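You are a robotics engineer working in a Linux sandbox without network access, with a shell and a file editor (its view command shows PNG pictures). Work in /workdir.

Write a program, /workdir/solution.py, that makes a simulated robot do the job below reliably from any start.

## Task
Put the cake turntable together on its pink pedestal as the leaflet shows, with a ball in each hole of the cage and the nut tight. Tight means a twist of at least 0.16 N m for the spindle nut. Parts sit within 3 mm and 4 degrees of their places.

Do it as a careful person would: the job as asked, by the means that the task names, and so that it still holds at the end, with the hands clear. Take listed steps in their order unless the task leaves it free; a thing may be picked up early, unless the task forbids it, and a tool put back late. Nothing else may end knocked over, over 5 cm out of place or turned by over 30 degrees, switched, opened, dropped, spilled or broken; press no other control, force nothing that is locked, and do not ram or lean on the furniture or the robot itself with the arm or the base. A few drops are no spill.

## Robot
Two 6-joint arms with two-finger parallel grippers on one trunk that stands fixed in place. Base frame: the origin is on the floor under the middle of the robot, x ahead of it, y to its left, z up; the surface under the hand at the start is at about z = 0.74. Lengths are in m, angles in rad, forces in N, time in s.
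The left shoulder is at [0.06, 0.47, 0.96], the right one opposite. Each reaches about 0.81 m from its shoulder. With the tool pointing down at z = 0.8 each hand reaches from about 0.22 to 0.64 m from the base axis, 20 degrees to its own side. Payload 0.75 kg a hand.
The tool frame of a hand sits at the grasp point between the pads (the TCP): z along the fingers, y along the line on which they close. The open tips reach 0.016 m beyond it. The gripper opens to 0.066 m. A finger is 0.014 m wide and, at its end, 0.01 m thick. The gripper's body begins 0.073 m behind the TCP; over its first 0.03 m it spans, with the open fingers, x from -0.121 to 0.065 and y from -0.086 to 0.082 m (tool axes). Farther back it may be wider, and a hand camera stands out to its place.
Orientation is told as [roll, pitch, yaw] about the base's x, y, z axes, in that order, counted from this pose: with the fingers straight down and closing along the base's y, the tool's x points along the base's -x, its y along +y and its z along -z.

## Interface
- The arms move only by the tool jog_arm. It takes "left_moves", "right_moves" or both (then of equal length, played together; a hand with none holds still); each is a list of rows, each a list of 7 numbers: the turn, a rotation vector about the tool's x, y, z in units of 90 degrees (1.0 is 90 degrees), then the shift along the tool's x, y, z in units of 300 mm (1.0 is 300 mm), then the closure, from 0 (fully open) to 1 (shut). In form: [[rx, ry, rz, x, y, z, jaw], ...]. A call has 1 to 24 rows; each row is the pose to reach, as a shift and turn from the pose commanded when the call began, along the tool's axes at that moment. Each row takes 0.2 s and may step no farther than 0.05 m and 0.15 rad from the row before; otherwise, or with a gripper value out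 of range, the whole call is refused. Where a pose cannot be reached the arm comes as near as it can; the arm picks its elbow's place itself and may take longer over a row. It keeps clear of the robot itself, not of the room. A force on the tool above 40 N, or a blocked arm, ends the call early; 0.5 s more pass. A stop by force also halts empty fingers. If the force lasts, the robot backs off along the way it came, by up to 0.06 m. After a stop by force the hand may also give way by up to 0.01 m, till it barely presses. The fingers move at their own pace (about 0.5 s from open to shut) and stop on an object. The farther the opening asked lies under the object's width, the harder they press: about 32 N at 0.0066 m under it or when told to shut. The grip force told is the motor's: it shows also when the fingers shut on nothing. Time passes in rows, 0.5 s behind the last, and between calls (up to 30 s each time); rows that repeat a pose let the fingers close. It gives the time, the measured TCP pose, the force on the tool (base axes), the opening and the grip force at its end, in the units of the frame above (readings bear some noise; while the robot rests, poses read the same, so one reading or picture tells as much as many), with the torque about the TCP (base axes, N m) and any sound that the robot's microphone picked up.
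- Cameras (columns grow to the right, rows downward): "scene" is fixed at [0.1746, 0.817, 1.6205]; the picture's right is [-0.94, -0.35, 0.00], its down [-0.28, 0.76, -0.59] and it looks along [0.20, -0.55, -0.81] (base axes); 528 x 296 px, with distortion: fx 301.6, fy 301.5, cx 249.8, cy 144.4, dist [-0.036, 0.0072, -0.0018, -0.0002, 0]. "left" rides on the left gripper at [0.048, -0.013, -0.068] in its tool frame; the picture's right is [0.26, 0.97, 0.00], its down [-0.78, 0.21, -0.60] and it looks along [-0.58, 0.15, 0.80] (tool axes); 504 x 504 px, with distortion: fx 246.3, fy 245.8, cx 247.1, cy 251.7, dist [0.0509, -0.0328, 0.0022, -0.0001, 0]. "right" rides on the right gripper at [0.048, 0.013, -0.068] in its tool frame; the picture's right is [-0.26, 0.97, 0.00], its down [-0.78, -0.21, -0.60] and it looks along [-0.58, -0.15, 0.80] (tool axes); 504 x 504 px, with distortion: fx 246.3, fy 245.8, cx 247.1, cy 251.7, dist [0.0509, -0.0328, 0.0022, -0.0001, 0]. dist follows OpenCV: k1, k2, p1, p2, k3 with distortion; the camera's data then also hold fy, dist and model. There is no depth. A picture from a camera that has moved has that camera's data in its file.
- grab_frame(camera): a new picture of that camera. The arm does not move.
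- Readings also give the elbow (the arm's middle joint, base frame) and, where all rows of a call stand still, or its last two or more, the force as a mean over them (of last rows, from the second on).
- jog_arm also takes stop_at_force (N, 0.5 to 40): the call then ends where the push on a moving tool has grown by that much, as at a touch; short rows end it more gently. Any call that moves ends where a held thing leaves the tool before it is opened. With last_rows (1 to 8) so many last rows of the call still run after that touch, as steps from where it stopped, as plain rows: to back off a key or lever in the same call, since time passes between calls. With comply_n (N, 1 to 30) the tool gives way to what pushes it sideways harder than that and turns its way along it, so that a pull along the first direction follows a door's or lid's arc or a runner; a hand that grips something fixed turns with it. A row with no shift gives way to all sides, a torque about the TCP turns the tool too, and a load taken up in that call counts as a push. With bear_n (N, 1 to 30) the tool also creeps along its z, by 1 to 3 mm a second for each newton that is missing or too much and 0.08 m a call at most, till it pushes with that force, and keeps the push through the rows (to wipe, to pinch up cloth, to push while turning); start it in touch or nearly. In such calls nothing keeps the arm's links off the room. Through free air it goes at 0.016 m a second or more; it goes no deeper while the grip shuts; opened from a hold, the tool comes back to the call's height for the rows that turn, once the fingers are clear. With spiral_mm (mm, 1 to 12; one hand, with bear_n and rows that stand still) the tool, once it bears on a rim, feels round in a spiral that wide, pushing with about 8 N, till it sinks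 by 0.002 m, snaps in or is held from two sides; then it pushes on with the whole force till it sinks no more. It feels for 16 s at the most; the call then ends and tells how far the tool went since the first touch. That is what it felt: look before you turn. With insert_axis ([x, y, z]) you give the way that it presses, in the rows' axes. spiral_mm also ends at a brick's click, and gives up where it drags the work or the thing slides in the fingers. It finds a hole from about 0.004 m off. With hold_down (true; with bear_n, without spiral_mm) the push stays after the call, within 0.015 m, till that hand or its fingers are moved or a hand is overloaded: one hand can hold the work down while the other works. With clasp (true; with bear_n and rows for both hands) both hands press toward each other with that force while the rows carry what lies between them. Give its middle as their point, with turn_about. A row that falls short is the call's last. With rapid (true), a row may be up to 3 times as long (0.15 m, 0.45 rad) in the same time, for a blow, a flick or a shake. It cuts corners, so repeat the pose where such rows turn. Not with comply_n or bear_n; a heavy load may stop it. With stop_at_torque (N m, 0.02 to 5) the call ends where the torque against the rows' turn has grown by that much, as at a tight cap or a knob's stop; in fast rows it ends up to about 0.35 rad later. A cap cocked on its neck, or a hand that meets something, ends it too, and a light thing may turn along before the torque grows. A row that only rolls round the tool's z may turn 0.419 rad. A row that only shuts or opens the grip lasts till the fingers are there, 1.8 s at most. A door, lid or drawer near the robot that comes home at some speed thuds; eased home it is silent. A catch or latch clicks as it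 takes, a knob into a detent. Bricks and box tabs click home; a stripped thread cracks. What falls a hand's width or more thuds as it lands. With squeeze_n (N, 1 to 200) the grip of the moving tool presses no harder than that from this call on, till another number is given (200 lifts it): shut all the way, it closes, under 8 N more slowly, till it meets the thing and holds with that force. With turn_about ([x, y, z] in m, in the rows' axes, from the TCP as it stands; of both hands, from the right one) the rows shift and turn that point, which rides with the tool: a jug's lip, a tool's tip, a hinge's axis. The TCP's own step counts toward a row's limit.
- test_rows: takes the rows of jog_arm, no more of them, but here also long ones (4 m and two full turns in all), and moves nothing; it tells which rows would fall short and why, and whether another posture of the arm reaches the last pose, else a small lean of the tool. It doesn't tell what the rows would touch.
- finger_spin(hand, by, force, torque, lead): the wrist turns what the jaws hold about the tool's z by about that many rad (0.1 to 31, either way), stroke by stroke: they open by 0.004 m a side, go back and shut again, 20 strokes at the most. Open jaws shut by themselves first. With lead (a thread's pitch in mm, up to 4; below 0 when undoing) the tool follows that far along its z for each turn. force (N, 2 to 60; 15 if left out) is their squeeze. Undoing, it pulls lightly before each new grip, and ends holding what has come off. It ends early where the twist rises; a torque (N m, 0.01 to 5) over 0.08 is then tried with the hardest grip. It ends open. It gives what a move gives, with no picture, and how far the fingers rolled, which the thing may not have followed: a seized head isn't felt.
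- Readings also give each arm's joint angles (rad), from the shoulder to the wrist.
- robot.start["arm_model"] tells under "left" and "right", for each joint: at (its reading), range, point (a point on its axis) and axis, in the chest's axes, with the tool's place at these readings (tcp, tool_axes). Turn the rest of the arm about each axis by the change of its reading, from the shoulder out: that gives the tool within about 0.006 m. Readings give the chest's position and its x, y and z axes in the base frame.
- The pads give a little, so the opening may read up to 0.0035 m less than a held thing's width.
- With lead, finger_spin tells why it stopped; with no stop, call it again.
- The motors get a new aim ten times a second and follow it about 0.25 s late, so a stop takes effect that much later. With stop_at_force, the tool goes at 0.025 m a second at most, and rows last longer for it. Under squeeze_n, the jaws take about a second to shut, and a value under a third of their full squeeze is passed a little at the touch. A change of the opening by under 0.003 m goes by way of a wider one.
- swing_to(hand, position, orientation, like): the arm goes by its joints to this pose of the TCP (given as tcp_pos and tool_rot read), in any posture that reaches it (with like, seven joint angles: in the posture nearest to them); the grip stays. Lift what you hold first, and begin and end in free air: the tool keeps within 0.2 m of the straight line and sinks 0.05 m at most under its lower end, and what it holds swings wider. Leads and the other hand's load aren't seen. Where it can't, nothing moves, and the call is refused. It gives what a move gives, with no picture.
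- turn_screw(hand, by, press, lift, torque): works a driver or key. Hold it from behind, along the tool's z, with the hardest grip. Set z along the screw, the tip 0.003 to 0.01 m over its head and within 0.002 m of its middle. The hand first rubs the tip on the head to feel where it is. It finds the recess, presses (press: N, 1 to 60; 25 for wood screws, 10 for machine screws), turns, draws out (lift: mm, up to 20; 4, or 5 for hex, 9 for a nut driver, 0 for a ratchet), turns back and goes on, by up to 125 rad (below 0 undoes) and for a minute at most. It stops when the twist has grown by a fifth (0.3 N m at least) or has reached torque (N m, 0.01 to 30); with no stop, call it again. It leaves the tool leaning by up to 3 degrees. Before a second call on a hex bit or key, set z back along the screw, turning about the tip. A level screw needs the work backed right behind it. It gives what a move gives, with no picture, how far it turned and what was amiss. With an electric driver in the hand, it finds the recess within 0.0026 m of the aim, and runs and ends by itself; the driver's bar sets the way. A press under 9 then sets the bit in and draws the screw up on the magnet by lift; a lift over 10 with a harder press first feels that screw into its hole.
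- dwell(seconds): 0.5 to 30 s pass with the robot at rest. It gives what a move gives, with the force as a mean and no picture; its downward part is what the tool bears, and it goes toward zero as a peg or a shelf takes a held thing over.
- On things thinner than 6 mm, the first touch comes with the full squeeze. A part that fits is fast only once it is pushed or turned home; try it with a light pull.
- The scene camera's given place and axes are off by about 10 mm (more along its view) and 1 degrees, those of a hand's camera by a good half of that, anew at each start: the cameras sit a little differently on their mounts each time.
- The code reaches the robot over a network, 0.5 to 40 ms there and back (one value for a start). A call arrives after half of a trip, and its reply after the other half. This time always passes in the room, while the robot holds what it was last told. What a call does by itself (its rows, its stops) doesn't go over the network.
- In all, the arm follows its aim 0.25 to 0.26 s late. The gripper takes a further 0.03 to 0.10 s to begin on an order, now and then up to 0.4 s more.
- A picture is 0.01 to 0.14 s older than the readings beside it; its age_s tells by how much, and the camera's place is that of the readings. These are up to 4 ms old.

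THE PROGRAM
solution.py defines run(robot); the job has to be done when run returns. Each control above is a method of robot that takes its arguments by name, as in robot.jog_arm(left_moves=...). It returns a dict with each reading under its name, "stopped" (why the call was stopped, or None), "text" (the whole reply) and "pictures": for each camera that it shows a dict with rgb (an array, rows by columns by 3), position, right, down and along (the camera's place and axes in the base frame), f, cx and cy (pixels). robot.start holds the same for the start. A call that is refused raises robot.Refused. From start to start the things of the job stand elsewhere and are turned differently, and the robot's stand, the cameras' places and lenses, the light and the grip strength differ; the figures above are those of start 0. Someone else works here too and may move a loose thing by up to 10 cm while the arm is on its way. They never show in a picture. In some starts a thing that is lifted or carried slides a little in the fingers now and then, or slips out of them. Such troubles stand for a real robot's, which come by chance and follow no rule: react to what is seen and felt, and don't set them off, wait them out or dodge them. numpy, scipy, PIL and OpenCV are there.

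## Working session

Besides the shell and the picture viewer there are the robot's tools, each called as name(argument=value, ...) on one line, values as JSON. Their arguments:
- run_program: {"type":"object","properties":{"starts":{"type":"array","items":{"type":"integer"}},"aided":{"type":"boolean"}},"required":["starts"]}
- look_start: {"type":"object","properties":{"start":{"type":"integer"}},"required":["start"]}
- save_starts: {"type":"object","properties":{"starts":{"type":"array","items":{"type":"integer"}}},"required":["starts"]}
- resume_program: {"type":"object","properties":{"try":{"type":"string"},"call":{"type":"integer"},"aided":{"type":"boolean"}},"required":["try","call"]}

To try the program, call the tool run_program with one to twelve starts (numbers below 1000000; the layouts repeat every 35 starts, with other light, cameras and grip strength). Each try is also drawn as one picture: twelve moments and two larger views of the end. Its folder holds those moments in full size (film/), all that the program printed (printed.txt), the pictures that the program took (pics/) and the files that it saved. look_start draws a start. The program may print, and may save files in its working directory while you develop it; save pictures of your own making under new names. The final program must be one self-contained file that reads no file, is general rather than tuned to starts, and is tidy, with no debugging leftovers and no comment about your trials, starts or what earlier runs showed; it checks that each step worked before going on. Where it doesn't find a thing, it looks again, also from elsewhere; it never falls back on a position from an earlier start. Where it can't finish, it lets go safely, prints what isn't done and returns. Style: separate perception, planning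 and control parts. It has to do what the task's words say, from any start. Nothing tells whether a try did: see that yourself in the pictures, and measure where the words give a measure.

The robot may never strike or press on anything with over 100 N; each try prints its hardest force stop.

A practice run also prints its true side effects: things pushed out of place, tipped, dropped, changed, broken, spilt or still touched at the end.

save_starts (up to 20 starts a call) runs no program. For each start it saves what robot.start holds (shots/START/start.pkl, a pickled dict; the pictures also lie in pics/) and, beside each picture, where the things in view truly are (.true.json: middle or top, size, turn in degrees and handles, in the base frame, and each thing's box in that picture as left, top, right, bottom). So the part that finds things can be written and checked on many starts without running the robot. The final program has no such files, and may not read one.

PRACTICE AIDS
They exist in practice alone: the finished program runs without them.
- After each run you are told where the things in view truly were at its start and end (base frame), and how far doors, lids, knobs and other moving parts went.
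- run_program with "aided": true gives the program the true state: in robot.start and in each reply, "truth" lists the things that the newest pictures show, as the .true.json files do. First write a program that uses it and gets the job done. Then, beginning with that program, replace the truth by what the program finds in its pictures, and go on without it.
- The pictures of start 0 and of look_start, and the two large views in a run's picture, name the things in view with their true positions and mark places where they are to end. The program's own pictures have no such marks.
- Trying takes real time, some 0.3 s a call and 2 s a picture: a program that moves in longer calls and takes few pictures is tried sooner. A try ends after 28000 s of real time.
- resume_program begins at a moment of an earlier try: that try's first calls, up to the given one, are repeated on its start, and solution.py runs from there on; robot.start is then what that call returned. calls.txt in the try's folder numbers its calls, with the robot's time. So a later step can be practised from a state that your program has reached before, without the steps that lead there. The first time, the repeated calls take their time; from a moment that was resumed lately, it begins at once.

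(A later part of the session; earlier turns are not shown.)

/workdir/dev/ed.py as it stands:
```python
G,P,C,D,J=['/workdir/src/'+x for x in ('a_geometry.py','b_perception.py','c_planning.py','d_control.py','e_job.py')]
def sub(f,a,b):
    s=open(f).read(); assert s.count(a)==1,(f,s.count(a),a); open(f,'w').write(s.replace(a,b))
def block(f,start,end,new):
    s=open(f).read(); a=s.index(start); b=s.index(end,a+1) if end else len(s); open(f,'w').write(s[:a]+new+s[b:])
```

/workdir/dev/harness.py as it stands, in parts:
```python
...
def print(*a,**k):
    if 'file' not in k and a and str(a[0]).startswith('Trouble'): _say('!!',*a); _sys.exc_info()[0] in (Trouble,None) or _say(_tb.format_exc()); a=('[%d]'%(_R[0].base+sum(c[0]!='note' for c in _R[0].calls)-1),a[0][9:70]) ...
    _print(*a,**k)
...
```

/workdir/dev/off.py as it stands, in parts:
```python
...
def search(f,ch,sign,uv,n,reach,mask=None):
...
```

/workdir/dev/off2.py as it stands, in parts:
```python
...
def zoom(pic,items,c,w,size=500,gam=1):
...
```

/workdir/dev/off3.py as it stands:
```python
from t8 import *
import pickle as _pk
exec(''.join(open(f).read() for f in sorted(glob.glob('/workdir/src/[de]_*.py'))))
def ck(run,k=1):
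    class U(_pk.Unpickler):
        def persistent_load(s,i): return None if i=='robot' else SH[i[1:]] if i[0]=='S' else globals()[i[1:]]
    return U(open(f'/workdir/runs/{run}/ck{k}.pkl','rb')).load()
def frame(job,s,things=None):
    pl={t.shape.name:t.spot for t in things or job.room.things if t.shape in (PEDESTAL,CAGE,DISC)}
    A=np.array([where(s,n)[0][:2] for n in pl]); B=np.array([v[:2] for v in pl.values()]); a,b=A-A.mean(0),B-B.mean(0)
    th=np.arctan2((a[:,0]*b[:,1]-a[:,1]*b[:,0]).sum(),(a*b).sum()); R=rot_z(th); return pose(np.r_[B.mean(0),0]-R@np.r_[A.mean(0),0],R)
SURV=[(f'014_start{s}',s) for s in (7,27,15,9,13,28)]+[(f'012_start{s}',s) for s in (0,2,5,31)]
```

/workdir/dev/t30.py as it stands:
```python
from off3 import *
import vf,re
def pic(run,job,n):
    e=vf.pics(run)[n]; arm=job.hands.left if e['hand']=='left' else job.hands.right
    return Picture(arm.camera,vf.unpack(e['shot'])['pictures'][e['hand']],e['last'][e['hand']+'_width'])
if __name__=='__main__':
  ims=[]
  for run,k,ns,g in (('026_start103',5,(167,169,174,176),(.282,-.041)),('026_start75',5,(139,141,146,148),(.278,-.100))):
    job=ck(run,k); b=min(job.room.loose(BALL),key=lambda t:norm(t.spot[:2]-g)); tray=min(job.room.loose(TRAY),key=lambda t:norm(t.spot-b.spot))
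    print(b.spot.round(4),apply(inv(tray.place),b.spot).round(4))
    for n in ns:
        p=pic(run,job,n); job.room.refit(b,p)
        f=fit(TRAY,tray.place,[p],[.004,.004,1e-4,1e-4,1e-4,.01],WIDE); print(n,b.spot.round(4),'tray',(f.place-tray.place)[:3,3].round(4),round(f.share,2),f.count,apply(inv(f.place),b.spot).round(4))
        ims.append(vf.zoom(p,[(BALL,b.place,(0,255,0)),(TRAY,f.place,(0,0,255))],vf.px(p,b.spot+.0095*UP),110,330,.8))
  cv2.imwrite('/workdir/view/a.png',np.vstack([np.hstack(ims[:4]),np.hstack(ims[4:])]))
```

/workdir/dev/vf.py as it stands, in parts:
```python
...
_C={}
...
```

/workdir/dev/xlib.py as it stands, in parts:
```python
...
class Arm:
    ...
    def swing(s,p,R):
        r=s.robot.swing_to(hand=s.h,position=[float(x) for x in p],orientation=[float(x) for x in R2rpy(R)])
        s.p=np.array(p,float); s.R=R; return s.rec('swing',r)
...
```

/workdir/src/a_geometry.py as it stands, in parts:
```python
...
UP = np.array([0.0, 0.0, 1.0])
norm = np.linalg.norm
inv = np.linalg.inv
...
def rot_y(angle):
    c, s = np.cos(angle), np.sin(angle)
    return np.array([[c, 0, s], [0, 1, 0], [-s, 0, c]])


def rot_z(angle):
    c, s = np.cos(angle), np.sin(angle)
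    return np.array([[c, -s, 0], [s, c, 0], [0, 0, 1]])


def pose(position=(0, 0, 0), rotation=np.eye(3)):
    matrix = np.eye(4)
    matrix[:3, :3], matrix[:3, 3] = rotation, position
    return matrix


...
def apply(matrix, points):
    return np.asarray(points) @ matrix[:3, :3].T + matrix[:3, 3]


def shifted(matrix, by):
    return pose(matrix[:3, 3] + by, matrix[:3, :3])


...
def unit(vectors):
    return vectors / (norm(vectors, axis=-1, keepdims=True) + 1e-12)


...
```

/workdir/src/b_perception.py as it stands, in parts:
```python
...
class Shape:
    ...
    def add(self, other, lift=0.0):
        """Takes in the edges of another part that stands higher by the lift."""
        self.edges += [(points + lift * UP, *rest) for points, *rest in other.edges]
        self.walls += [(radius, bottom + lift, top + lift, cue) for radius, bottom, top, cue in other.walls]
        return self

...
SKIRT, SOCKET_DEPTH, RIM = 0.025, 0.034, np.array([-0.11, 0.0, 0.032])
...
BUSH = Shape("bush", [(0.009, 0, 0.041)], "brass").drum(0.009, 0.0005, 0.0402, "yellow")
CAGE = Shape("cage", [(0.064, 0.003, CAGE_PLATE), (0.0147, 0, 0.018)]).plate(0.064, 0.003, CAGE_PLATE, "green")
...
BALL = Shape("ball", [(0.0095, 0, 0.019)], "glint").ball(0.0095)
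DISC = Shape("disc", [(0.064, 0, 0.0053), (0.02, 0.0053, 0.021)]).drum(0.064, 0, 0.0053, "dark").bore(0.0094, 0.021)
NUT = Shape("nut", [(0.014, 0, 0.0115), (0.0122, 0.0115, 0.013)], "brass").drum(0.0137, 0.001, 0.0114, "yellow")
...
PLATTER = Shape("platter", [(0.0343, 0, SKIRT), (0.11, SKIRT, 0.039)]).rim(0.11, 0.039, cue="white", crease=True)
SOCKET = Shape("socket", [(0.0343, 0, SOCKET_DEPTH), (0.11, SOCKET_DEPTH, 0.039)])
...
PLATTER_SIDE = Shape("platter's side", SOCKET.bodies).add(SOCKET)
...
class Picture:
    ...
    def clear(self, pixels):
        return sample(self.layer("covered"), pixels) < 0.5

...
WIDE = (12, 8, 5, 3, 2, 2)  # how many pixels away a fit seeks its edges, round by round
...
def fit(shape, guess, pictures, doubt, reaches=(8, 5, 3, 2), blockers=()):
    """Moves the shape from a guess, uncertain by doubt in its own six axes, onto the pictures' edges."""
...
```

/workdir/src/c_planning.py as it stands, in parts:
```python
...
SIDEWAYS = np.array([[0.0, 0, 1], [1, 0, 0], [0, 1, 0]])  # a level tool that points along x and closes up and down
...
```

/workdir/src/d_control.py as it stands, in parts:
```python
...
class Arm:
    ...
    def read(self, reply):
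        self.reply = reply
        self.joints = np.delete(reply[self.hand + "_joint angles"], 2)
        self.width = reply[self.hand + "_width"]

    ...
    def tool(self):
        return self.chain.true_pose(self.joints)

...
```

View /workdir/view/a.png

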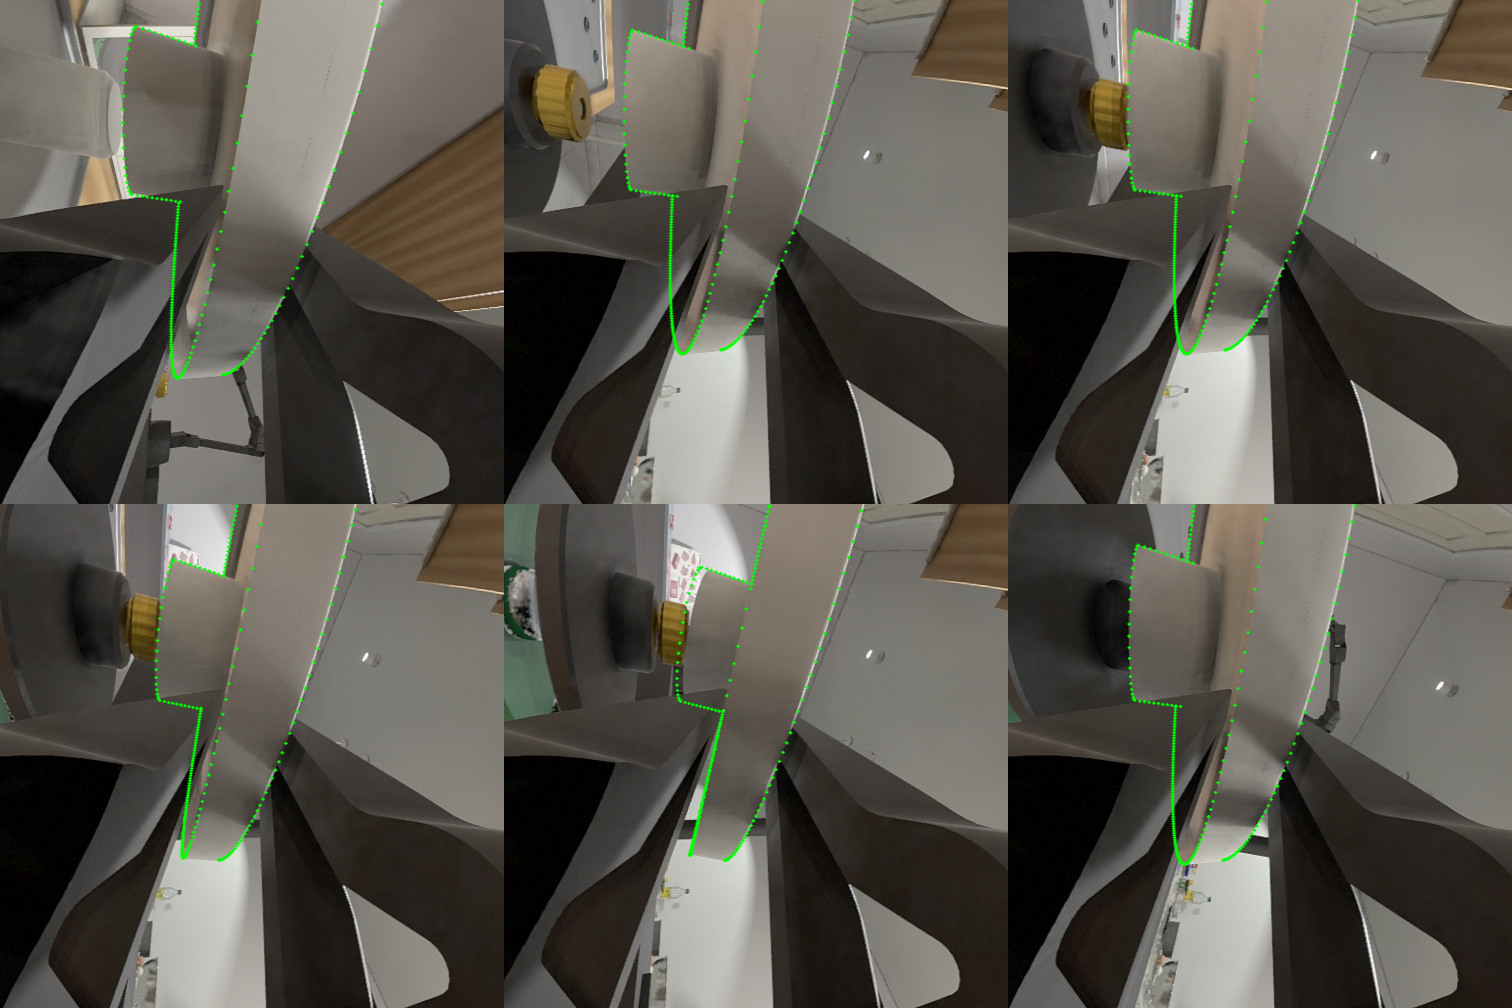

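```bash
cd /workdir; grep -c "held.*NONE" runs/02[67]*/dev.txt | grep -v ":0"; grep "held.*NONE" runs/02[467]*/dev.txt | awk '{print $1,$3}' | sed 's/runs.//; s/.dev.txt//' | tr '\n' ';'; echo; python3 - <<'EOF'
import re,glob,numpy as np
for f in sorted(glob.glob('/workdir/runs/02[467]*/dev.txt')):
    prev=None
    for l in open(f):
        if 'jaw 0 ' in l: prev=None
        m=re.match(r'(\d+)\s+held (\w+) \[(.*?)\] \[(.*?)\]',l)
        if m:
            v=np.array(eval(m[3])); a=np.array(eval(m[4]))
            if prev and prev[0]==m[2] and np.linalg.norm(v-prev[1])>2 and m[2]!='platter': print(f[14:-8],m[1],m[2],prev[1],v,prev[2],a)
            prev=(m[2],v,a)
EOF
grep -h "left the tool" runs/0[12]*/dev.txt | wc -l; grep "left the tool" runs/0[12]*/dev.txt | cut -c1-150
```

```text
runs/026_start100/dev.txt:1
runs/026_start103/dev.txt:1
runs/026_start38/dev.txt:3
runs/026_start75/dev.txt:1
runs/026_start77/dev.txt:2
runs/026_start90/dev.txt:2
runs/026_start91/dev.txt:1
runs/026_start92/dev.txt:1
runs/026_start94/dev.txt:1
runs/026_start96/dev.txt:2
runs/027_start110/dev.txt:1
runs/027_start131/dev.txt:3
runs/027_start138/dev.txt:2
runs/027_start36/dev.txt:1
runs/027_start39/dev.txt:10
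runs/027_start43/dev.txt:1
runs/027_start45/dev.txt:1
runs/027_start48/dev.txt:1
runs/027_start59/dev.txt:1
024_start47:106 ball;024_start47:121 ball;024_start55:322 ball;024_start57:230 ball;024_start57:271 ball;024_start61:129 ball;024_start61:150 ball;024_start61:198 ball;024_start61:215 ball;026_start100:143 ball;026_start103:182 ball;026_start38:114 ball;026_start38:215 ball;026_start38:256 ball;026_start75:154 ball;026_start77:182 ball;026_start77:198 ball;026_start90:224 ball;026_start90: _say(';026_start91:103 ball;026_start92:137 ball;026_start94:128 ball;026_start96:186 ball;026_start96:262 ball;027_start110:114 ball;027_start131:168 ball;027_start131:276 ball;027_start131:297 ball;027_start138:115 ball;027_start138:174 ball;027_start36:219 ball;027_start39:128 ball;027_start39:210 ball;027_start39:248 ball;027_start39:283 ball;027_start39:652 platter;027_start39:655 platter;027_start39:669 platter;027_start39:672 platter;027_start39:679 platter;027_start39:683 platter;027_start43:120 ball;027_start45:299 ball;027_start48:169 ball;027_start59:184 ball;
026_start38 87 cage [ 2.6 -0.7 26.6] [ 1.1 -0.4 29.1] [ -18.1    6.2 -999.8] [ 3.7e+00  8.0e-01 -1.0e+03]
22
runs/012_start2/dev.txt:82   l move [470.8, 331.1, 902.8] lean 0.00 miss [-87.7, -273.9, -0.9] w 0.0 stopped in row 8 (left hand): the held thing left
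runs/021_start0/dev.txt:431   roll -2.700 -> 0.984 wind 0.00 -0.08 [332.1, 245.7, 862.9] stopped in row 6 (left hand): the held thing left the tool; t
runs/021_start0/dev.txt:457   roll -2.700 -> 0.557 wind 0.00 0.07 [334.9, 259.5, 853.2] stopped in row 7 (left hand): the held thing left the tool; th
runs/024_start38/dev.txt:52 !! Trouble: the left arm stopped short (stopped in row 19 (left hand): the held thing left the tool; the commanded pose is
runs/024_start42/dev.txt:433 !! Trouble: the left arm stopped short (stopped in row 10 (left hand): the held thing left the tool; the commanded pose i
runs/024_start42/dev.txt:445 !! Trouble: the left arm stopped short (stopped in row 9 (left hand): the held thing left the tool; the commanded pose is
runs/024_start42/dev.txt:467 !! Trouble: the left arm stopped short (stopped in row 8 (left hand): the held thing left the tool; the commanded pose is
runs/024_start42/dev.txt:495 !! Trouble: the left arm stopped short (stopped in row 9 (left hand): the held thing left the tool; the commanded pose is
runs/024_start44/dev.txt:422 !! Trouble: the left arm stopped short (stopped in row 8 (left hand): the held thing left the tool; the commanded pose is
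runs/024_start47/dev.txt:450 !! Trouble: the left arm stopped short (stopped in row 8 (left hand): the held thing left the tool; the commanded pose is
runs/024_start47/dev.txt:472 !! Trouble: the left arm stopped short (stopped in row 9 (left hand): the held thing left the tool; the commanded pose is
runs/024_start47/dev.txt:494 !! Trouble: the left arm stopped short (stopped in row 9 (left hand): the held thing left the tool; the commanded pose is
runs/024_start57/dev.txt:379 !! Trouble: the left arm stopped short (stopped in row 9 (left hand): the held thing left the tool; the commanded pose is
runs/024_start57/dev.txt:404 !! Trouble: the left arm stopped short (stopped in row 14 (left hand): the held thing left the tool; the commanded pose i
runs/024_start57/dev.txt:425 !! Trouble: the left arm stopped short (stopped in row 7 (left hand): the held thing left the tool; the commanded pose is
runs/024_start68/dev.txt:486 !! Trouble: the left arm stopped short (stopped in row 8 (left hand): the held thing left the tool; the commanded pose is
runs/024_start68/dev.txt:508 !! Trouble: the left arm stopped short (stopped in row 9 (left hand): the held thing left the tool; the commanded pose is
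runs/024_start68/dev.txt:530 !! Trouble: the left arm stopped short (stopped in row 8 (left hand): the held thing left the tool; the commanded pose is
runs/024_start68/dev.txt:542 !! Trouble: the left arm stopped short (stopped in row 9 (left hand): the held thing left the tool; the commanded pose is
runs/026_start100/dev.txt:50 !! Trouble: the left arm stopped short (stopped in row 7 (left hand): the held thing left the tool; the commanded pose is
runs/027_start36/dev.txt:164 !! Trouble: the left arm stopped short (stopped in row 13 (left hand): the held thing left the tool; the commanded pose i
runs/027_start59/dev.txt:292 !! Trouble: the left arm stopped short (stopped in row 4 (left hand): the held thing left the tool; the commanded pose is
```

```bash
cd /workdir; python3 - <<'EOF'
import re,glob,numpy as np
for name in ('bush','cage','ball','disc','nut','platter'):
  rows=[]
  for f in sorted(glob.glob('/workdir/runs/02[467]*/dev.txt')):
    first=True
    for l in open(f):
        if 'jaw 0 ' in l: first=True
        m=re.match(r'(\d+)\s+held (\w+) \[(.*?)\] \[(.*?)\]',l)
        if m and m[2]==name and first:
            first=False; rows.append((f[14:-8],m[1],np.array(eval(m[3])),np.array(eval(m[4]))))
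  V=np.array([r[2] for r in rows]); A=np.array([r[3] for r in rows])
  # grip point in tool frame
  h={'bush':22,'cage':9.5,'ball':9.5,'disc':8,'nut':3,'platter':0}[name]
  Gp=V+A*h/1000
  med=np.median(Gp,0); print(name,len(rows),'median',med.round(1),'mad',np.median(abs(Gp-med),0).round(1))
  for r,g in zip(rows,Gp):
    if abs(g-med).max()>4 and name!='platter': print('   ',r[0],r[1],g.round(1),r[3])
EOF
```

```text
bush 31 median [ 2.   0.2 15.1] mad [0.5 0.3 0.4]
cage 31 median [ 2.7  0.  16.2] mad [0.8 0.2 1. ]
ball 266 median [ 0.6 -0.1  8.3] mad [0.9 0.3 0.8]
    024_start55 231 [ 2.1 -0.3 12.5] [-3.7e+00 -8.0e-01 -1.0e+03]
    024_start68 151 [4.6 0.1 9.7] [ 1.6e+00 -4.0e-01 -1.0e+03]
    027_start110 223 [-4.   0.5  8.1] [ 2.4e+00  1.0e-01 -1.0e+03]
    027_start41 110 [-3.7 -0.1  9.3] [-233.2    1.3 -972.4]
disc 46 median [ 2.6  0.1 15.1] mad [1.1 0.3 0.5]
    024_start55 385 [ 7.8 -0.5 16.6] [-453.6    2.9 -891.2]
    026_start82 360 [ 7.4  0.1 15.6] [-4.570e+02  3.000e-01 -8.894e+02]
nut 29 median [-0.8  0.  15.1] mad [0.8 0.2 0.5]
platter 30 median [  4.2 -52.   69.4] mad [0.8 0.7 1.6]
```

```bash
cd /workdir; for d in runs/02[67]*; do n=$(grep -n "jaw 0.038" $d/dev.txt | tail -1 | cut -d: -f1); [ -n "$n" ] && { echo $d; sed -n "$((n-6)),$((n-1))p" $d/dev.txt | sed 's/ l move \[[^]]*\]//' | cut -c1-130; }; done
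```

```text
runs/026_start38
632   held platter [4.4, -52.2, 67.5] [12.3, 981.9, 188.9] at [498.5, 298.8, 839.5] [-5.8, 2.6]
633   lean 1.76 miss [0.9, -0.3, 0.0] w 13.4 
634   lean 1.76 miss [0.9, -0.1, 1.7] w 13.4 
635   lean 1.76 miss [1.6, 1.7, 3.0] w 13.3 
636   held platter [1.3, -48.2, 69.6] [0.3, 989.2, 146.9] at [498.4, 297.8, 827.7] [-32.9, 51.2]
637   lean 1.60 miss [2.2, 2.5, 1.6] w 13.4 
runs/026_start77
644   held platter [6.9, -33.6, 98.4] [1.5, 999.9, 15.4] at [445.2, 101.8, 837.7] [0.9, 1.7]
645   lean 1.59 miss [-0.2, -1.0, 0.3] w 13.5 
646   lean 1.59 miss [-0.2, 0.2, -0.5] w 13.5 
647   lean 1.59 miss [0.2, 0.2, 1.5] w 13.5 
648   held platter [7.1, -33.7, 98.4] [2.1, 999.9, 16.9] at [444.3, 101.4, 819.3] [2.1, 2.1]
649   lean 1.60 miss [-0.0, 0.4, -0.0] w 13.5 
runs/026_start81
648   held platter [6.2, -52.1, 68.8] [4.5, 980.7, 195.5] at [439.1, 252.5, 836.7] [-4.7, -2.9]
649   lean 1.77 miss [1.3, 1.2, -0.3] w 13.7 
650   lean 1.77 miss [0.8, -0.2, -1.0] w 13.7 
651   lean 1.77 miss [0.5, -0.2, 1.5] w 13.7 
652   held platter [6.3, -52.0, 68.9] [5.2, 980.9, 194.3] at [440.1, 251.5, 818.5] [-5.9, 1.5]
653   lean 1.60 miss [1.9, 0.3, 2.6] w 13.6 
runs/026_start82
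677   held platter [5.1, -51.3, 68.3] [11.2, 983.0, 183.3] at [435.4, 140.7, 837.3] [-3.8, -2.8]
678   lean 1.76 miss [-0.4, -0.8, -0.4] w 13.6 
679   lean 1.76 miss [0.2, 0.7, 0.4] w 13.6 
680   lean 1.76 miss [0.9, 0.6, 1.7] w 13.6 
681   held platter [5.2, -51.2, 68.3] [13.2, 983.4, 181.0] at [436.4, 142.2, 819.2] [0.8, 2.5]
682   lean 1.60 miss [1.3, 1.3, 2.2] w 13.6 
runs/026_start91
643   held platter [4.2, -52.0, 69.2] [-0.6, 980.7, 195.5] at [564.9, 207.4, 838.3] [4.3, 1.3]
644   lean 1.77 miss [-1.0, -1.5, -0.7] w 13.7 
645   lean 1.77 miss [-0.1, 0.2, -0.5] w 13.7 
646   lean 1.77 miss [0.2, 0.2, 1.2] w 13.7 
647   held platter [-3.1, -53.9, 70.2] [-3.0, 974.0, 226.6] at [559.6, 201.8, 818.3] [10.4, -24.8]
648   lean 1.60 miss [-1.0, -3.2, 3.3] w 13.9 
runs/026_start92
779   held platter [4.3, -52.9, 69.9] [1.9, 979.6, 200.8] at [357.7, 285.7, 832.0] [-0.7, -8.7]
780   lean 1.77 miss [-0.5, 0.2, 1.0] w 13.5 
781   lean 1.77 miss [1.1, 1.8, 0.4] w 13.5 
782   lean 1.77 miss [0.7, 1.7, 2.1] w 13.5 
783   held platter [4.0, -52.6, 70.1] [0.2, 980.0, 198.8] at [358.4, 286.8, 816.9] [-6.0, 4.2]
784   lean 1.60 miss [1.2, 1.6, 4.4] w 13.4 
runs/027_start110
608   held platter [3.8, -51.7, 67.1] [0.9, 982.7, 185.2] at [508.1, 187.1, 839.7] [-0.8, -1.9]
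609   lean 1.76 miss [-0.5, 0.6, -0.2] w 13.9 
610   lean 1.76 miss [-0.0, 0.6, -0.1] w 13.9 
611   lean 1.73 miss [0.7, 1.2, 3.6] w 13.9 
612   held platter [3.6, -51.5, 67.1] [2.1, 983.1, 183.1] at [508.3, 187.2, 824.7] [17.9, -5.1]
613   lean 1.60 miss [3.4, 3.7, 5.1] w 13.8 
runs/027_start125
660   held platter [4.9, -51.0, 66.6] [2.1, 983.4, 181.3] at [517.9, 146.0, 836.6] [-4.8, -1.5]
661   lean 1.75 miss [-1.4, 0.1, -0.3] w 13.4 
662   lean 1.75 miss [-0.9, 0.9, 0.6] w 13.4 
663   lean 1.75 miss [-0.0, 0.7, 1.5] w 13.4 
664   held platter [4.9, -50.9, 66.7] [2.4, 983.4, 181.4] at [519.1, 148.2, 818.5] [-4.3, 2.9]
665   lean 1.60 miss [0.2, 1.3, 2.8] w 13.3 
runs/027_start131
610   held platter [0.1, -72.3, 80.7] [-16.0, 915.8, 401.3] at [383.0, 280.0, 837.3] [-3.6, -3.3]
611   lean 1.97 miss [-0.6, 0.6, -0.2] w 13.7 
612   lean 1.92 miss [-0.3, 0.3, -0.3] w 13.7 
613   lean 1.89 miss [-1.1, 0.9, 3.0] w 13.7 
614   held platter [0.2, -72.2, 80.8] [-16.7, 916.5, 399.7] at [382.6, 282.4, 822.0] [17.9, -80.0]
615   lean 1.60 miss [-0.3, 1.9, 3.8] w 13.8 
runs/027_start138
638   held platter [3.8, -51.0, 65.9] [1.0, 983.8, 179.3] at [475.6, 146.9, 837.7] [-4.1, 4.6]
639   lean 1.75 miss [-0.7, -0.5, -0.0] w 13.5 
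640   lean 1.75 miss [-0.0, 0.9, 3.0] w 13.5 
641   lean 1.75 miss [-1.1, 1.1, 1.0] w 13.5 
642   held platter [3.7, -51.0, 66.0] [1.1, 983.9, 178.8] at [476.4, 149.8, 820.2] [-4.0, 4.6]
643   lean 1.60 miss [2.2, 2.4, 3.2] w 13.4 
runs/027_start37
550   held platter [3.1, -61.0, 79.1] [12.0, 959.4, 281.9] at [467.1, 329.0, 835.9] [2.2, 0.7]
551   lean 1.86 miss [-0.2, -0.0, -0.2] w 13.7 
552   lean 1.86 miss [0.5, 0.2, -0.9] w 13.7 
553   lean 1.83 miss [0.3, 0.4, 1.3] w 13.7 
554   held platter [3.1, -60.7, 79.2] [12.0, 960.3, 278.6] at [467.2, 329.3, 819.0] [15.7, 17.3]
555   lean 1.60 miss [0.5, -0.6, 2.3] w 13.7 
runs/027_start39
679   held platter NONE
680   lean 1.76 miss [0.3, 1.6, 1.7] w 14.1 
681   lean 1.76 miss [0.5, 2.2, 5.9] w 14.2 
682   lean 1.75 miss [0.8, 3.5, 8.5] w 15.2 
683   held platter NONE
684   lean 1.60 miss [1.3, 5.1, 12.5] w 20.7 
runs/027_start41
618   held platter [4.9, -52.8, 68.6] [10.3, 980.4, 196.9] at [475.7, 148.0, 838.2] [-3.1, -0.5]
619   lean 1.77 miss [0.2, 0.1, -1.0] w 13.9 
620   lean 1.77 miss [1.4, 0.9, 2.4] w 13.9 
621   lean 1.77 miss [2.5, 2.6, 5.0] w 13.8 
622   held platter [3.4, -50.7, 69.8] [10.0, 984.3, 176.3] at [477.8, 149.0, 828.1] [-21.0, 33.2]
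623   lean 1.60 miss [1.7, 2.9, 0.9] w 13.9 
runs/027_start43
656   held platter [5.7, -52.0, 67.8] [10.7, 982.1, 188.0] at [363.3, 169.4, 835.9] [3.6, 1.5]
657   lean 1.76 miss [1.1, 0.2, -0.5] w 13.5 
658   lean 1.74 miss [0.9, -0.1, -2.0] w 13.5 
659   lean 1.70 miss [1.0, -0.2, 2.3] w 13.5 
660   held platter [5.6, -51.5, 68.3] [11.7, 982.8, 184.5] at [364.2, 169.6, 818.9] [2.6, -53.0]
661   lean 1.60 miss [2.2, 0.7, 2.9] w 13.4 
runs/027_start45
626   held platter [4.4, -50.8, 67.7] [1.7, 983.4, 181.7] at [431.6, 125.6, 838.7] [-0.9, 3.5]
627   lean 1.75 miss [0.5, 0.3, -1.1] w 13.4 
628   lean 1.75 miss [0.2, 0.5, -0.9] w 13.4 
629   lean 1.75 miss [0.3, -0.1, 1.1] w 13.4 
630   held platter [4.3, -50.6, 68.0] [3.2, 983.4, 181.6] at [431.9, 125.3, 819.7] [1.2, 9.2]
631   lean 1.60 miss [-0.0, -0.3, 1.8] w 13.3 
runs/027_start48
644   held platter [3.7, -51.9, 69.3] [8.6, 981.3, 192.4] at [535.5, 226.7, 834.6] [0.5, -1.4]
645   lean 1.76 miss [-0.6, -0.9, 0.8] w 13.5 
646   lean 1.76 miss [0.4, 0.9, 1.8] w 13.5 
647   lean 1.76 miss [0.7, 0.9, 2.0] w 13.5 
648   held platter [3.3, -45.0, 74.0] [30.6, 990.4, 134.5] at [538.0, 225.6, 825.4] [-17.2, 63.3]
649   lean 1.60 miss [1.8, 0.6, 3.9] w 13.5 
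```

```bash
cd /workdir/dev; export OMP_NUM_THREADS=1 OPENBLAS_NUM_THREADS=1; cat > /tmp/e2.py <<'EOF'
from ed import *
block(P,'def fit_held(','class Room:','''def slipped_poses(shape, held):
    """Poses that a part may have taken between the fingers: it can slide out, and the platter can droop and swing."""
    if shape is not PLATTER:
        slides = itertools.product((0, -0.005, 0.005), [0], (0, 0.005, 0.01, 0.015))
        return [shifted(held, slide) for slide in slides if shape is not BALL]
    pinch, droop = pose(RIM), np.arcsin(held[2, 2])
    return [shifted(held, slide * UP) @ pinch @ pose(rotation=rot_y(change) @ rot_z(swing)) @ inv(pinch)
            @ pose(rotation=rot_z(-swing)) for slide in (0, 0.005, 0.01, 0.015)
            for change in np.arange(-0.05, 0.5, 0.05) - droop for swing in (-0.07, 0, 0.07)]


def fit_held(shape, held, picture):
    """A part's pose between the fingers, or None if the picture does not show it there."""
    def rated(guess):
        if shape is PLATTER:  # its socket tells the right fit from the near ones
            found = fit(PLATTER_SIDE, picture.tool @ guess, [picture], [0.005] * 3 + [0.06, 0.06, 1e-4], WIDE)
            return (found.share + fit(SOCKET, found.place, [picture], [1e-5] * 6, (2,)).share) / 2, found.place
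        tilt = 1e-4 if shape is BALL else 0.06
        found = fit(shape, picture.tool @ guess, [picture], [0.002, 0.002, 0.002, tilt, tilt, 1e-4], WIDE)
        return found.share, found.place

    score, place = rated(held)
    if score < 0.8:
        score, place = max([(score + 0.05, place), *map(rated, slipped_poses(shape, held))], key=lambda pair: pair[0])
    return inv(picture.tool) @ place if score > 0.5 else None


''')
EOF
PYTHONPATH=. python3 /tmp/e2.py; cat > t41.py <<'EOF'
from t30 import *
import os
S={'bush':BUSH,'cage':CAGE,'disc':DISC,'nut':NUT,'platter':PLATTER}
res={k:[] for k in S}
for run in sys.argv[1:]:
    if not os.path.exists(f'/workdir/runs/{run}/log.pkl'): continue
    job=ck(run,1); seen=set()
    for l in open(f'/workdir/runs/{run}/dev.txt'):
        m=re.match(r'(\d+)\s+held (\w+) \[(.*?)\] \[(.*?)\]',l)
        if not m or m[2] not in S or (m[2] in seen and m[2]!='platter'): continue
        seen.add(m[2]); sh=S[m[2]]; p=pic(run,job,int(m[1])); v=np.array(eval(m[3]))/1e3; a=np.array(eval(m[4]))/1e3
        if sh is PLATTER:
            held=pose(v,SIDEWAYS.T@rot_y(np.arcsin(a[2])))
        else:
            x=unit(np.cross([0,1,0],a)); held=pose(v,np.c_[x,np.cross(a,x),a])
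        tilt=.06; f=fit(PLATTER_SIDE if sh is PLATTER else sh,p.tool@held,[p],[.002]*3+[tilt,tilt,1e-4],WIDE)
        out=[]
        for d in (0,.004,.007,.010,.013) if sh is not PLATTER else (0,.008):
            h=fit_held(sh,shifted(held,[0,0,-d]),p); out.append(-1 if h is None else norm(h[:3,3]-v)*1e3)
        print(run[4:],m[1],m[2],'%.2f'%f.share,f.count,np.round(out,1),flush=True)
    vf._C.clear()
EOF
timeout 550 python3 t41.py 027_start{59,125,131,138,110,37,41,43,45,48} 026_start{38,77,81,82,91} > /tmp/o41.txt; sort -k3,3 -s /tmp/o41.txt | awk '$3!="platter"' | cut -c6- | paste - - ; grep platter /tmp/o41.txt | cut -c6- | sed 's/platter//' | paste - - - -
```

```text
59 56 bush 0.91 21 [0.1 2.2 1.  0.7 1.9]	125 66 bush 0.92 24 [0.2 1.7 0.8 0.5 0.6]
131 56 bush 0.95 21 [0.1 2.8 4.8 3.5 2. ]	138 55 bush 0.91 21 [0.2 2.7 3.1 3.3 2.6]
110 53 bush 0.82 18 [0.2 0.9 5.9 3.5 2.3]	37 55 bush 0.92 22 [0.5 0.9 0.7 1.5 1.5]
41 53 bush 0.91 21 [0.3 2.9 1.4 3.5 2. ]	43 59 bush 1.00 22 [0.1 2.8 4.9 0.1 1.4]
45 58 bush 0.88 23 [0.1 2.2 1.8 0.1 1.3]	48 50 bush 0.92 22 [0.2 2.3 4.1 3.9 2.1]
38 53 bush 0.81 17 [0.4 2.6 1.9 0.7 1.3]	77 54 bush 1.00 27 [0.1 0.8 0.4 1.1 0.3]
81 53 bush 0.92 22 [0.4 0.8 1.6 0.8 1.1]	82 54 bush 0.96 22 [0.4 2.3 2.  1.4 2.6]
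91 51 bush 0.86 24 [0.2 2.  1.6 2.8 2. ]	59 82 cage 0.97 70 [0.1 0.1 0.1 0.1 0.1]
125 98 cage 0.75 68 [0.1 0.1 0.1 0.1 0. ]	131 82 cage 0.99 76 [0. 0. 0. 0. 0.]
138 84 cage 0.74 81 [0.  0.1 0.  0.1 0. ]	110 82 cage 0.91 60 [0.1 0.1 0.1 0.1 0.1]
37 81 cage 0.90 74 [0.1 0.1 0.1 0.1 0.1]	41 83 cage 0.92 58 [0.1 0.  0.1 0.1 0. ]
43 91 cage 0.97 71 [0. 0. 0. 0. 0.]	45 90 cage 0.66 74 [0. 0. 0. 0. 0.]
48 85 cage 0.78 84 [0.  0.  0.1 0.1 0.1]	38 85 cage 0.92 57 [2.9 2.9 2.9 2.9 2.9]
77 83 cage 0.71 58 [0.1 0.  0.1 0.1 0.1]	81 85 cage 0.97 66 [0.1 0.1 0.1 0.1 0.1]
82 80 cage 0.48 55 [0.2 0.2 0.2 0.2 0.2]	91 77 cage 0.99 81 [0.1 0.1 0.1 0.  0. ]
59 318 disc 0.87 67 [0. 0. 0. 0. 0.]	125 354 disc 0.87 65 [0.1 0.1 0.1 0.1 0.1]
131 320 disc 0.85 69 [0. 0. 0. 0. 0.]	138 315 disc 0.83 59 [0.1 0.1 0.1 0.1 0.1]
110 299 disc 0.83 69 [0.  0.  0.1 0.1 0. ]	37 271 disc 0.85 73 [0. 0. 0. 0. 0.]
41 315 disc 0.83 52 [0.1 0.1 0.1 0.1 0.1]	43 337 disc 0.79 73 [0.1 0.1 0.1 0.1 0.1]
45 319 disc 0.85 62 [0.1 0.1 0.1 0.1 0.1]	48 335 disc 0.89 68 [0.1 0.1 0.1 0.1 0.1]
38 304 disc 0.91 62 [0.1 0.1 0.1 0.  0. ]	77 340 disc 0.87 67 [0. 0. 0. 0. 0.]
81 311 disc 0.73 47 [0. 0. 0. 0. 0.]	82 335 disc 0.84 61 [0.1 0.1 0.1 0.1 0.1]
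91 300 disc 0.84 68 [0.1 0.1 0.1 0.1 0.1]	59 427 nut 0.63 22 [0.8 1.  0.4 0.8 0.6]
125 398 nut 0.65 22 [0.2 1.5 1.2 0.2 2.2]	131 345 nut 0.65 22 [1.8 0.8 1.2 1.8 5.8]
138 362 nut 0.65 22 [1.3 1.2 2.6 1.3 1.5]	110 343 nut 0.54 19 [ 0.7  1.4  7.2 10.4 12.1]
37 293 nut 0.68 23 [1.1 2.2 1.7 1.1 1.9]	41 362 nut 0.67 24 [0.2 2.2 2.5 0.2 0.5]
43 386 nut 0.65 22 [ 0.5  0.9  4.2 10.3  9.3]	45 359 nut 0.59 20 [3.7 5.7 4.5 3.7 3.8]
48 379 nut 0.62 21 [0.7 2.4 3.7 0.7 9.1]	38 355 nut 0.63 22 [0.5 2.7 8.3 0.5 9. ]
77 367 nut 0.65 22 [0.4 6.7 7.8 9.2 6.4]	81 366 nut 0.58 19 [0.3 1.3 0.7 1.9 0.9]
82 396 nut 0.60 21 [0.3 2.  1.3 2.2 1.5]	91 340 nut 0.72 26 [0.3 0.1 0.7 0.3 0.6]
59 401  0.90 128 [0.1 0.1]	125 650  0.69 83 [2.5 2.6]	125 653  0.68 81 [0.  7.7]	125 656  0.70 84 [0.1 0.1]
125 660  0.70 84 [0. 0.]	125 664  0.63 76 [4.1 5.3]	131 599  0.84 147 [0.  0.1]	131 603  0.89 157 [0.1 0.1]
131 606  0.88 155 [0. 0.]	131 610  0.85 150 [0. 0.]	131 614  0.83 146 [0. 0.]	138 628  0.89 114 [0.  0.1]
138 631  0.84 107 [0. 0.]	138 634  0.83 106 [0.1 0.6]	138 638  0.83 105 [0.  0.9]	138 642  0.79 100 [2.2 5.1]
110 598  0.92 100 [0.1 0.1]	110 601  0.92 99 [0. 0.]	110 604  0.90 97 [0.  0.1]	110 608  0.90 97 [0.1 0.1]
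110 612  0.90 97 [0.  0.1]	37 539  0.87 131 [0.1 0.1]	37 543  0.87 132 [0. 0.]	37 546  0.85 128 [0. 0.]
37 550  0.86 130 [0. 0.]	37 554  0.90 136 [0.1 0.1]	41 608  0.92 98 [0. 0.]	41 611  0.83 87 [0.1 0.1]
41 614  0.83 86 [0.  0.1]	41 618  0.84 87 [0. 0.]	41 622  0.87 93 [0. 0.]	43 646  0.86 107 [0. 0.]
43 649  0.87 108 [0.1 0.1]	43 652  0.87 108 [0.1 0.1]	43 656  0.90 112 [0.1 0.1]	43 660  0.89 112 [0.1 0.1]
45 616  0.88 128 [0.1 0.1]	45 619  0.85 124 [0. 0.]	45 622  0.86 126 [0. 0.]	45 626  0.87 127 [0. 0.]
45 630  0.83 120 [0.  3.4]	48 634  0.82 114 [0.  2.2]	48 637  0.79 111 [2.5 2.4]	48 640  0.81 112 [2.3 1.2]
48 644  0.80 112 [0. 3.]	48 648  0.67 95 [15.8  0.2]	38 622  0.92 96 [0.1 0. ]	38 625  0.85 90 [0.1 0.1]
38 628  0.83 88 [0. 0.]	38 632  0.80 83 [0. 0.]	38 636  0.69 78 [0.  0.5]	77 634  0.87 128 [0.  0.1]
77 637  0.95 140 [0. 0.]	77 640  0.88 130 [0.  0.1]	77 644  0.86 127 [0.1 0. ]	77 648  0.85 128 [0.1 0.1]
81 638  0.76 83 [0.4 0.8]	81 641  0.70 77 [0.1 0.1]	81 644  0.64 70 [0.1 3. ]	81 648  0.76 82 [2.5 2.6]
81 652  0.79 85 [0.  0.1]	82 664  0.85 122 [0.  0.1]	82 667  0.89 128 [0.1 0.1]	82 670  0.88 127 [0.1 0.1]
82 677  0.88 127 [0.1 0. ]	82 681  0.79 113 [9.1 9. ]	91 597  0.77 134 [2. 0.]	
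```

```bash
cd /workdir/dev; export OMP_NUM_THREADS=1 OPENBLAS_NUM_THREADS=1; cat > t42.py <<'EOF'
from t30 import *
import os
def rated(guess,p):
    f=fit(PLATTER_SIDE,p.tool@guess,[p],[.005]*3+[.06,.06,1e-4],WIDE); return f.share,fit(SOCKET,f.place,[p],[1e-5]*6,(2,)).share,f.count,inv(p.tool)@f.place
ims=[]
for a in sys.argv[1:]:
    run,n,n0=a.split(':'); job=ck(run if run<'028' else '027_start39',1); T=open(f'/workdir/runs/{run}/dev.txt').read()
    m=re.search(r'\n(%s)\s+held (\w+) \[(.*?)\] \[(.*?)\]'%n0,T); v=np.array(eval(m[3]))/1e3; ax=np.array(eval(m[4]))/1e3
    held=pose(v,SIDEWAYS.T@rot_y(np.arcsin(ax[2]))); p=pic(run,job,int(n))
    R=[rated(held,p)]+sorted((rated(g,p) for g in slipped_poses(PLATTER,held)),key=lambda r:-r[0]-r[1])[:2]
    print(a)
    for r in R: print('   %.2f %.2f %d'%r[:3],(r[3][:3,3]*1e3).round(1),r[3][2,2].round(3),(apply(r[3],RIM)*1e3).round(1))
    ims.append(vf.zoom(p,[(PLATTER_SIDE,p.tool@R[0][3],(0,255,0)),(PLATTER_SIDE,p.tool@R[1][3],(0,0,255))],(220,200),400,480,.7))
while len(ims)%3: ims.append(0*ims[0])
cv2.imwrite('/workdir/view/a.png',np.vstack([np.hstack(ims[i:i+3]) for i in range(0,len(ims),3)]))
EOF
python3 t42.py 028_start39:653:650 028_start39:673:650 027_start48:648:644 026_start82:681:677 027_start125:664:660 027_start125:650:650
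```

```text
028_start39:653:650
   0.39 0.45 42 [  5.1 -53.1  68. ] 0.202 [  4.9   0.4 -33.2]
   0.94 1.00 111 [  4.9 -58.3  77. ] 0.256 [  5.    0.8 -21.2]
   0.94 1.00 111 [  4.9 -58.3  77. ] 0.256 [  5.    0.8 -21.2]
028_start39:673:650
   0.40 0.43 43 [  5.1 -53.3  69.9] 0.199 [  4.5  -0.  -31.5]
   0.84 0.83 98 [  1.2 -58.1  76.9] 0.254 [  0.9   0.8 -21.3]
   0.84 0.83 97 [  1.2 -58.1  77. ] 0.254 [  0.9   0.8 -21.3]
027_start48:648:644
   0.78 0.38 107 [  3.9 -51.8  69.4] 0.192 [  4.2   0.8 -32.4]
   0.45 0.87 82 [ -0.7 -60.   75.8] 0.279 [ -1.    1.4 -20.9]
   0.43 0.83 77 [  2.9 -60.5  77.5] 0.282 [  2.6   1.2 -19. ]
026_start82:681:677
   0.80 0.38 114 [  4.5 -51.2  68.5] 0.184 [  4.8   0.4 -33.8]
   0.60 0.73 90 [  3.8 -43.9  73.3] 0.12 [  4.8   1.1 -32. ]
   0.59 0.73 88 [  3.8 -43.8  73.4] 0.12 [  4.8   1.1 -32. ]
027_start125:664:660
   0.64 0.59 77 [  4.9 -51.   66.7] 0.181 [  5.    0.5 -35.7]
   0.52 0.93 64 [  3.8 -55.4  69.2] 0.218 [  3.6  -0.1 -31.1]
   0.55 0.74 73 [  0.2 -45.8  77.5] 0.144 [  0.5   1.6 -26.8]
027_start125:650:650
   0.72 0.66 86 [  4.7 -50.9  66.9] 0.182 [  4.8   0.5 -35.4]
   0.69 0.66 83 [  4.7 -50.9  66.9] 0.182 [  4.8   0.5 -35.4]
   0.72 0.61 87 [  4.7 -50.9  67. ] 0.182 [  4.8   0.6 -35.3]
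```

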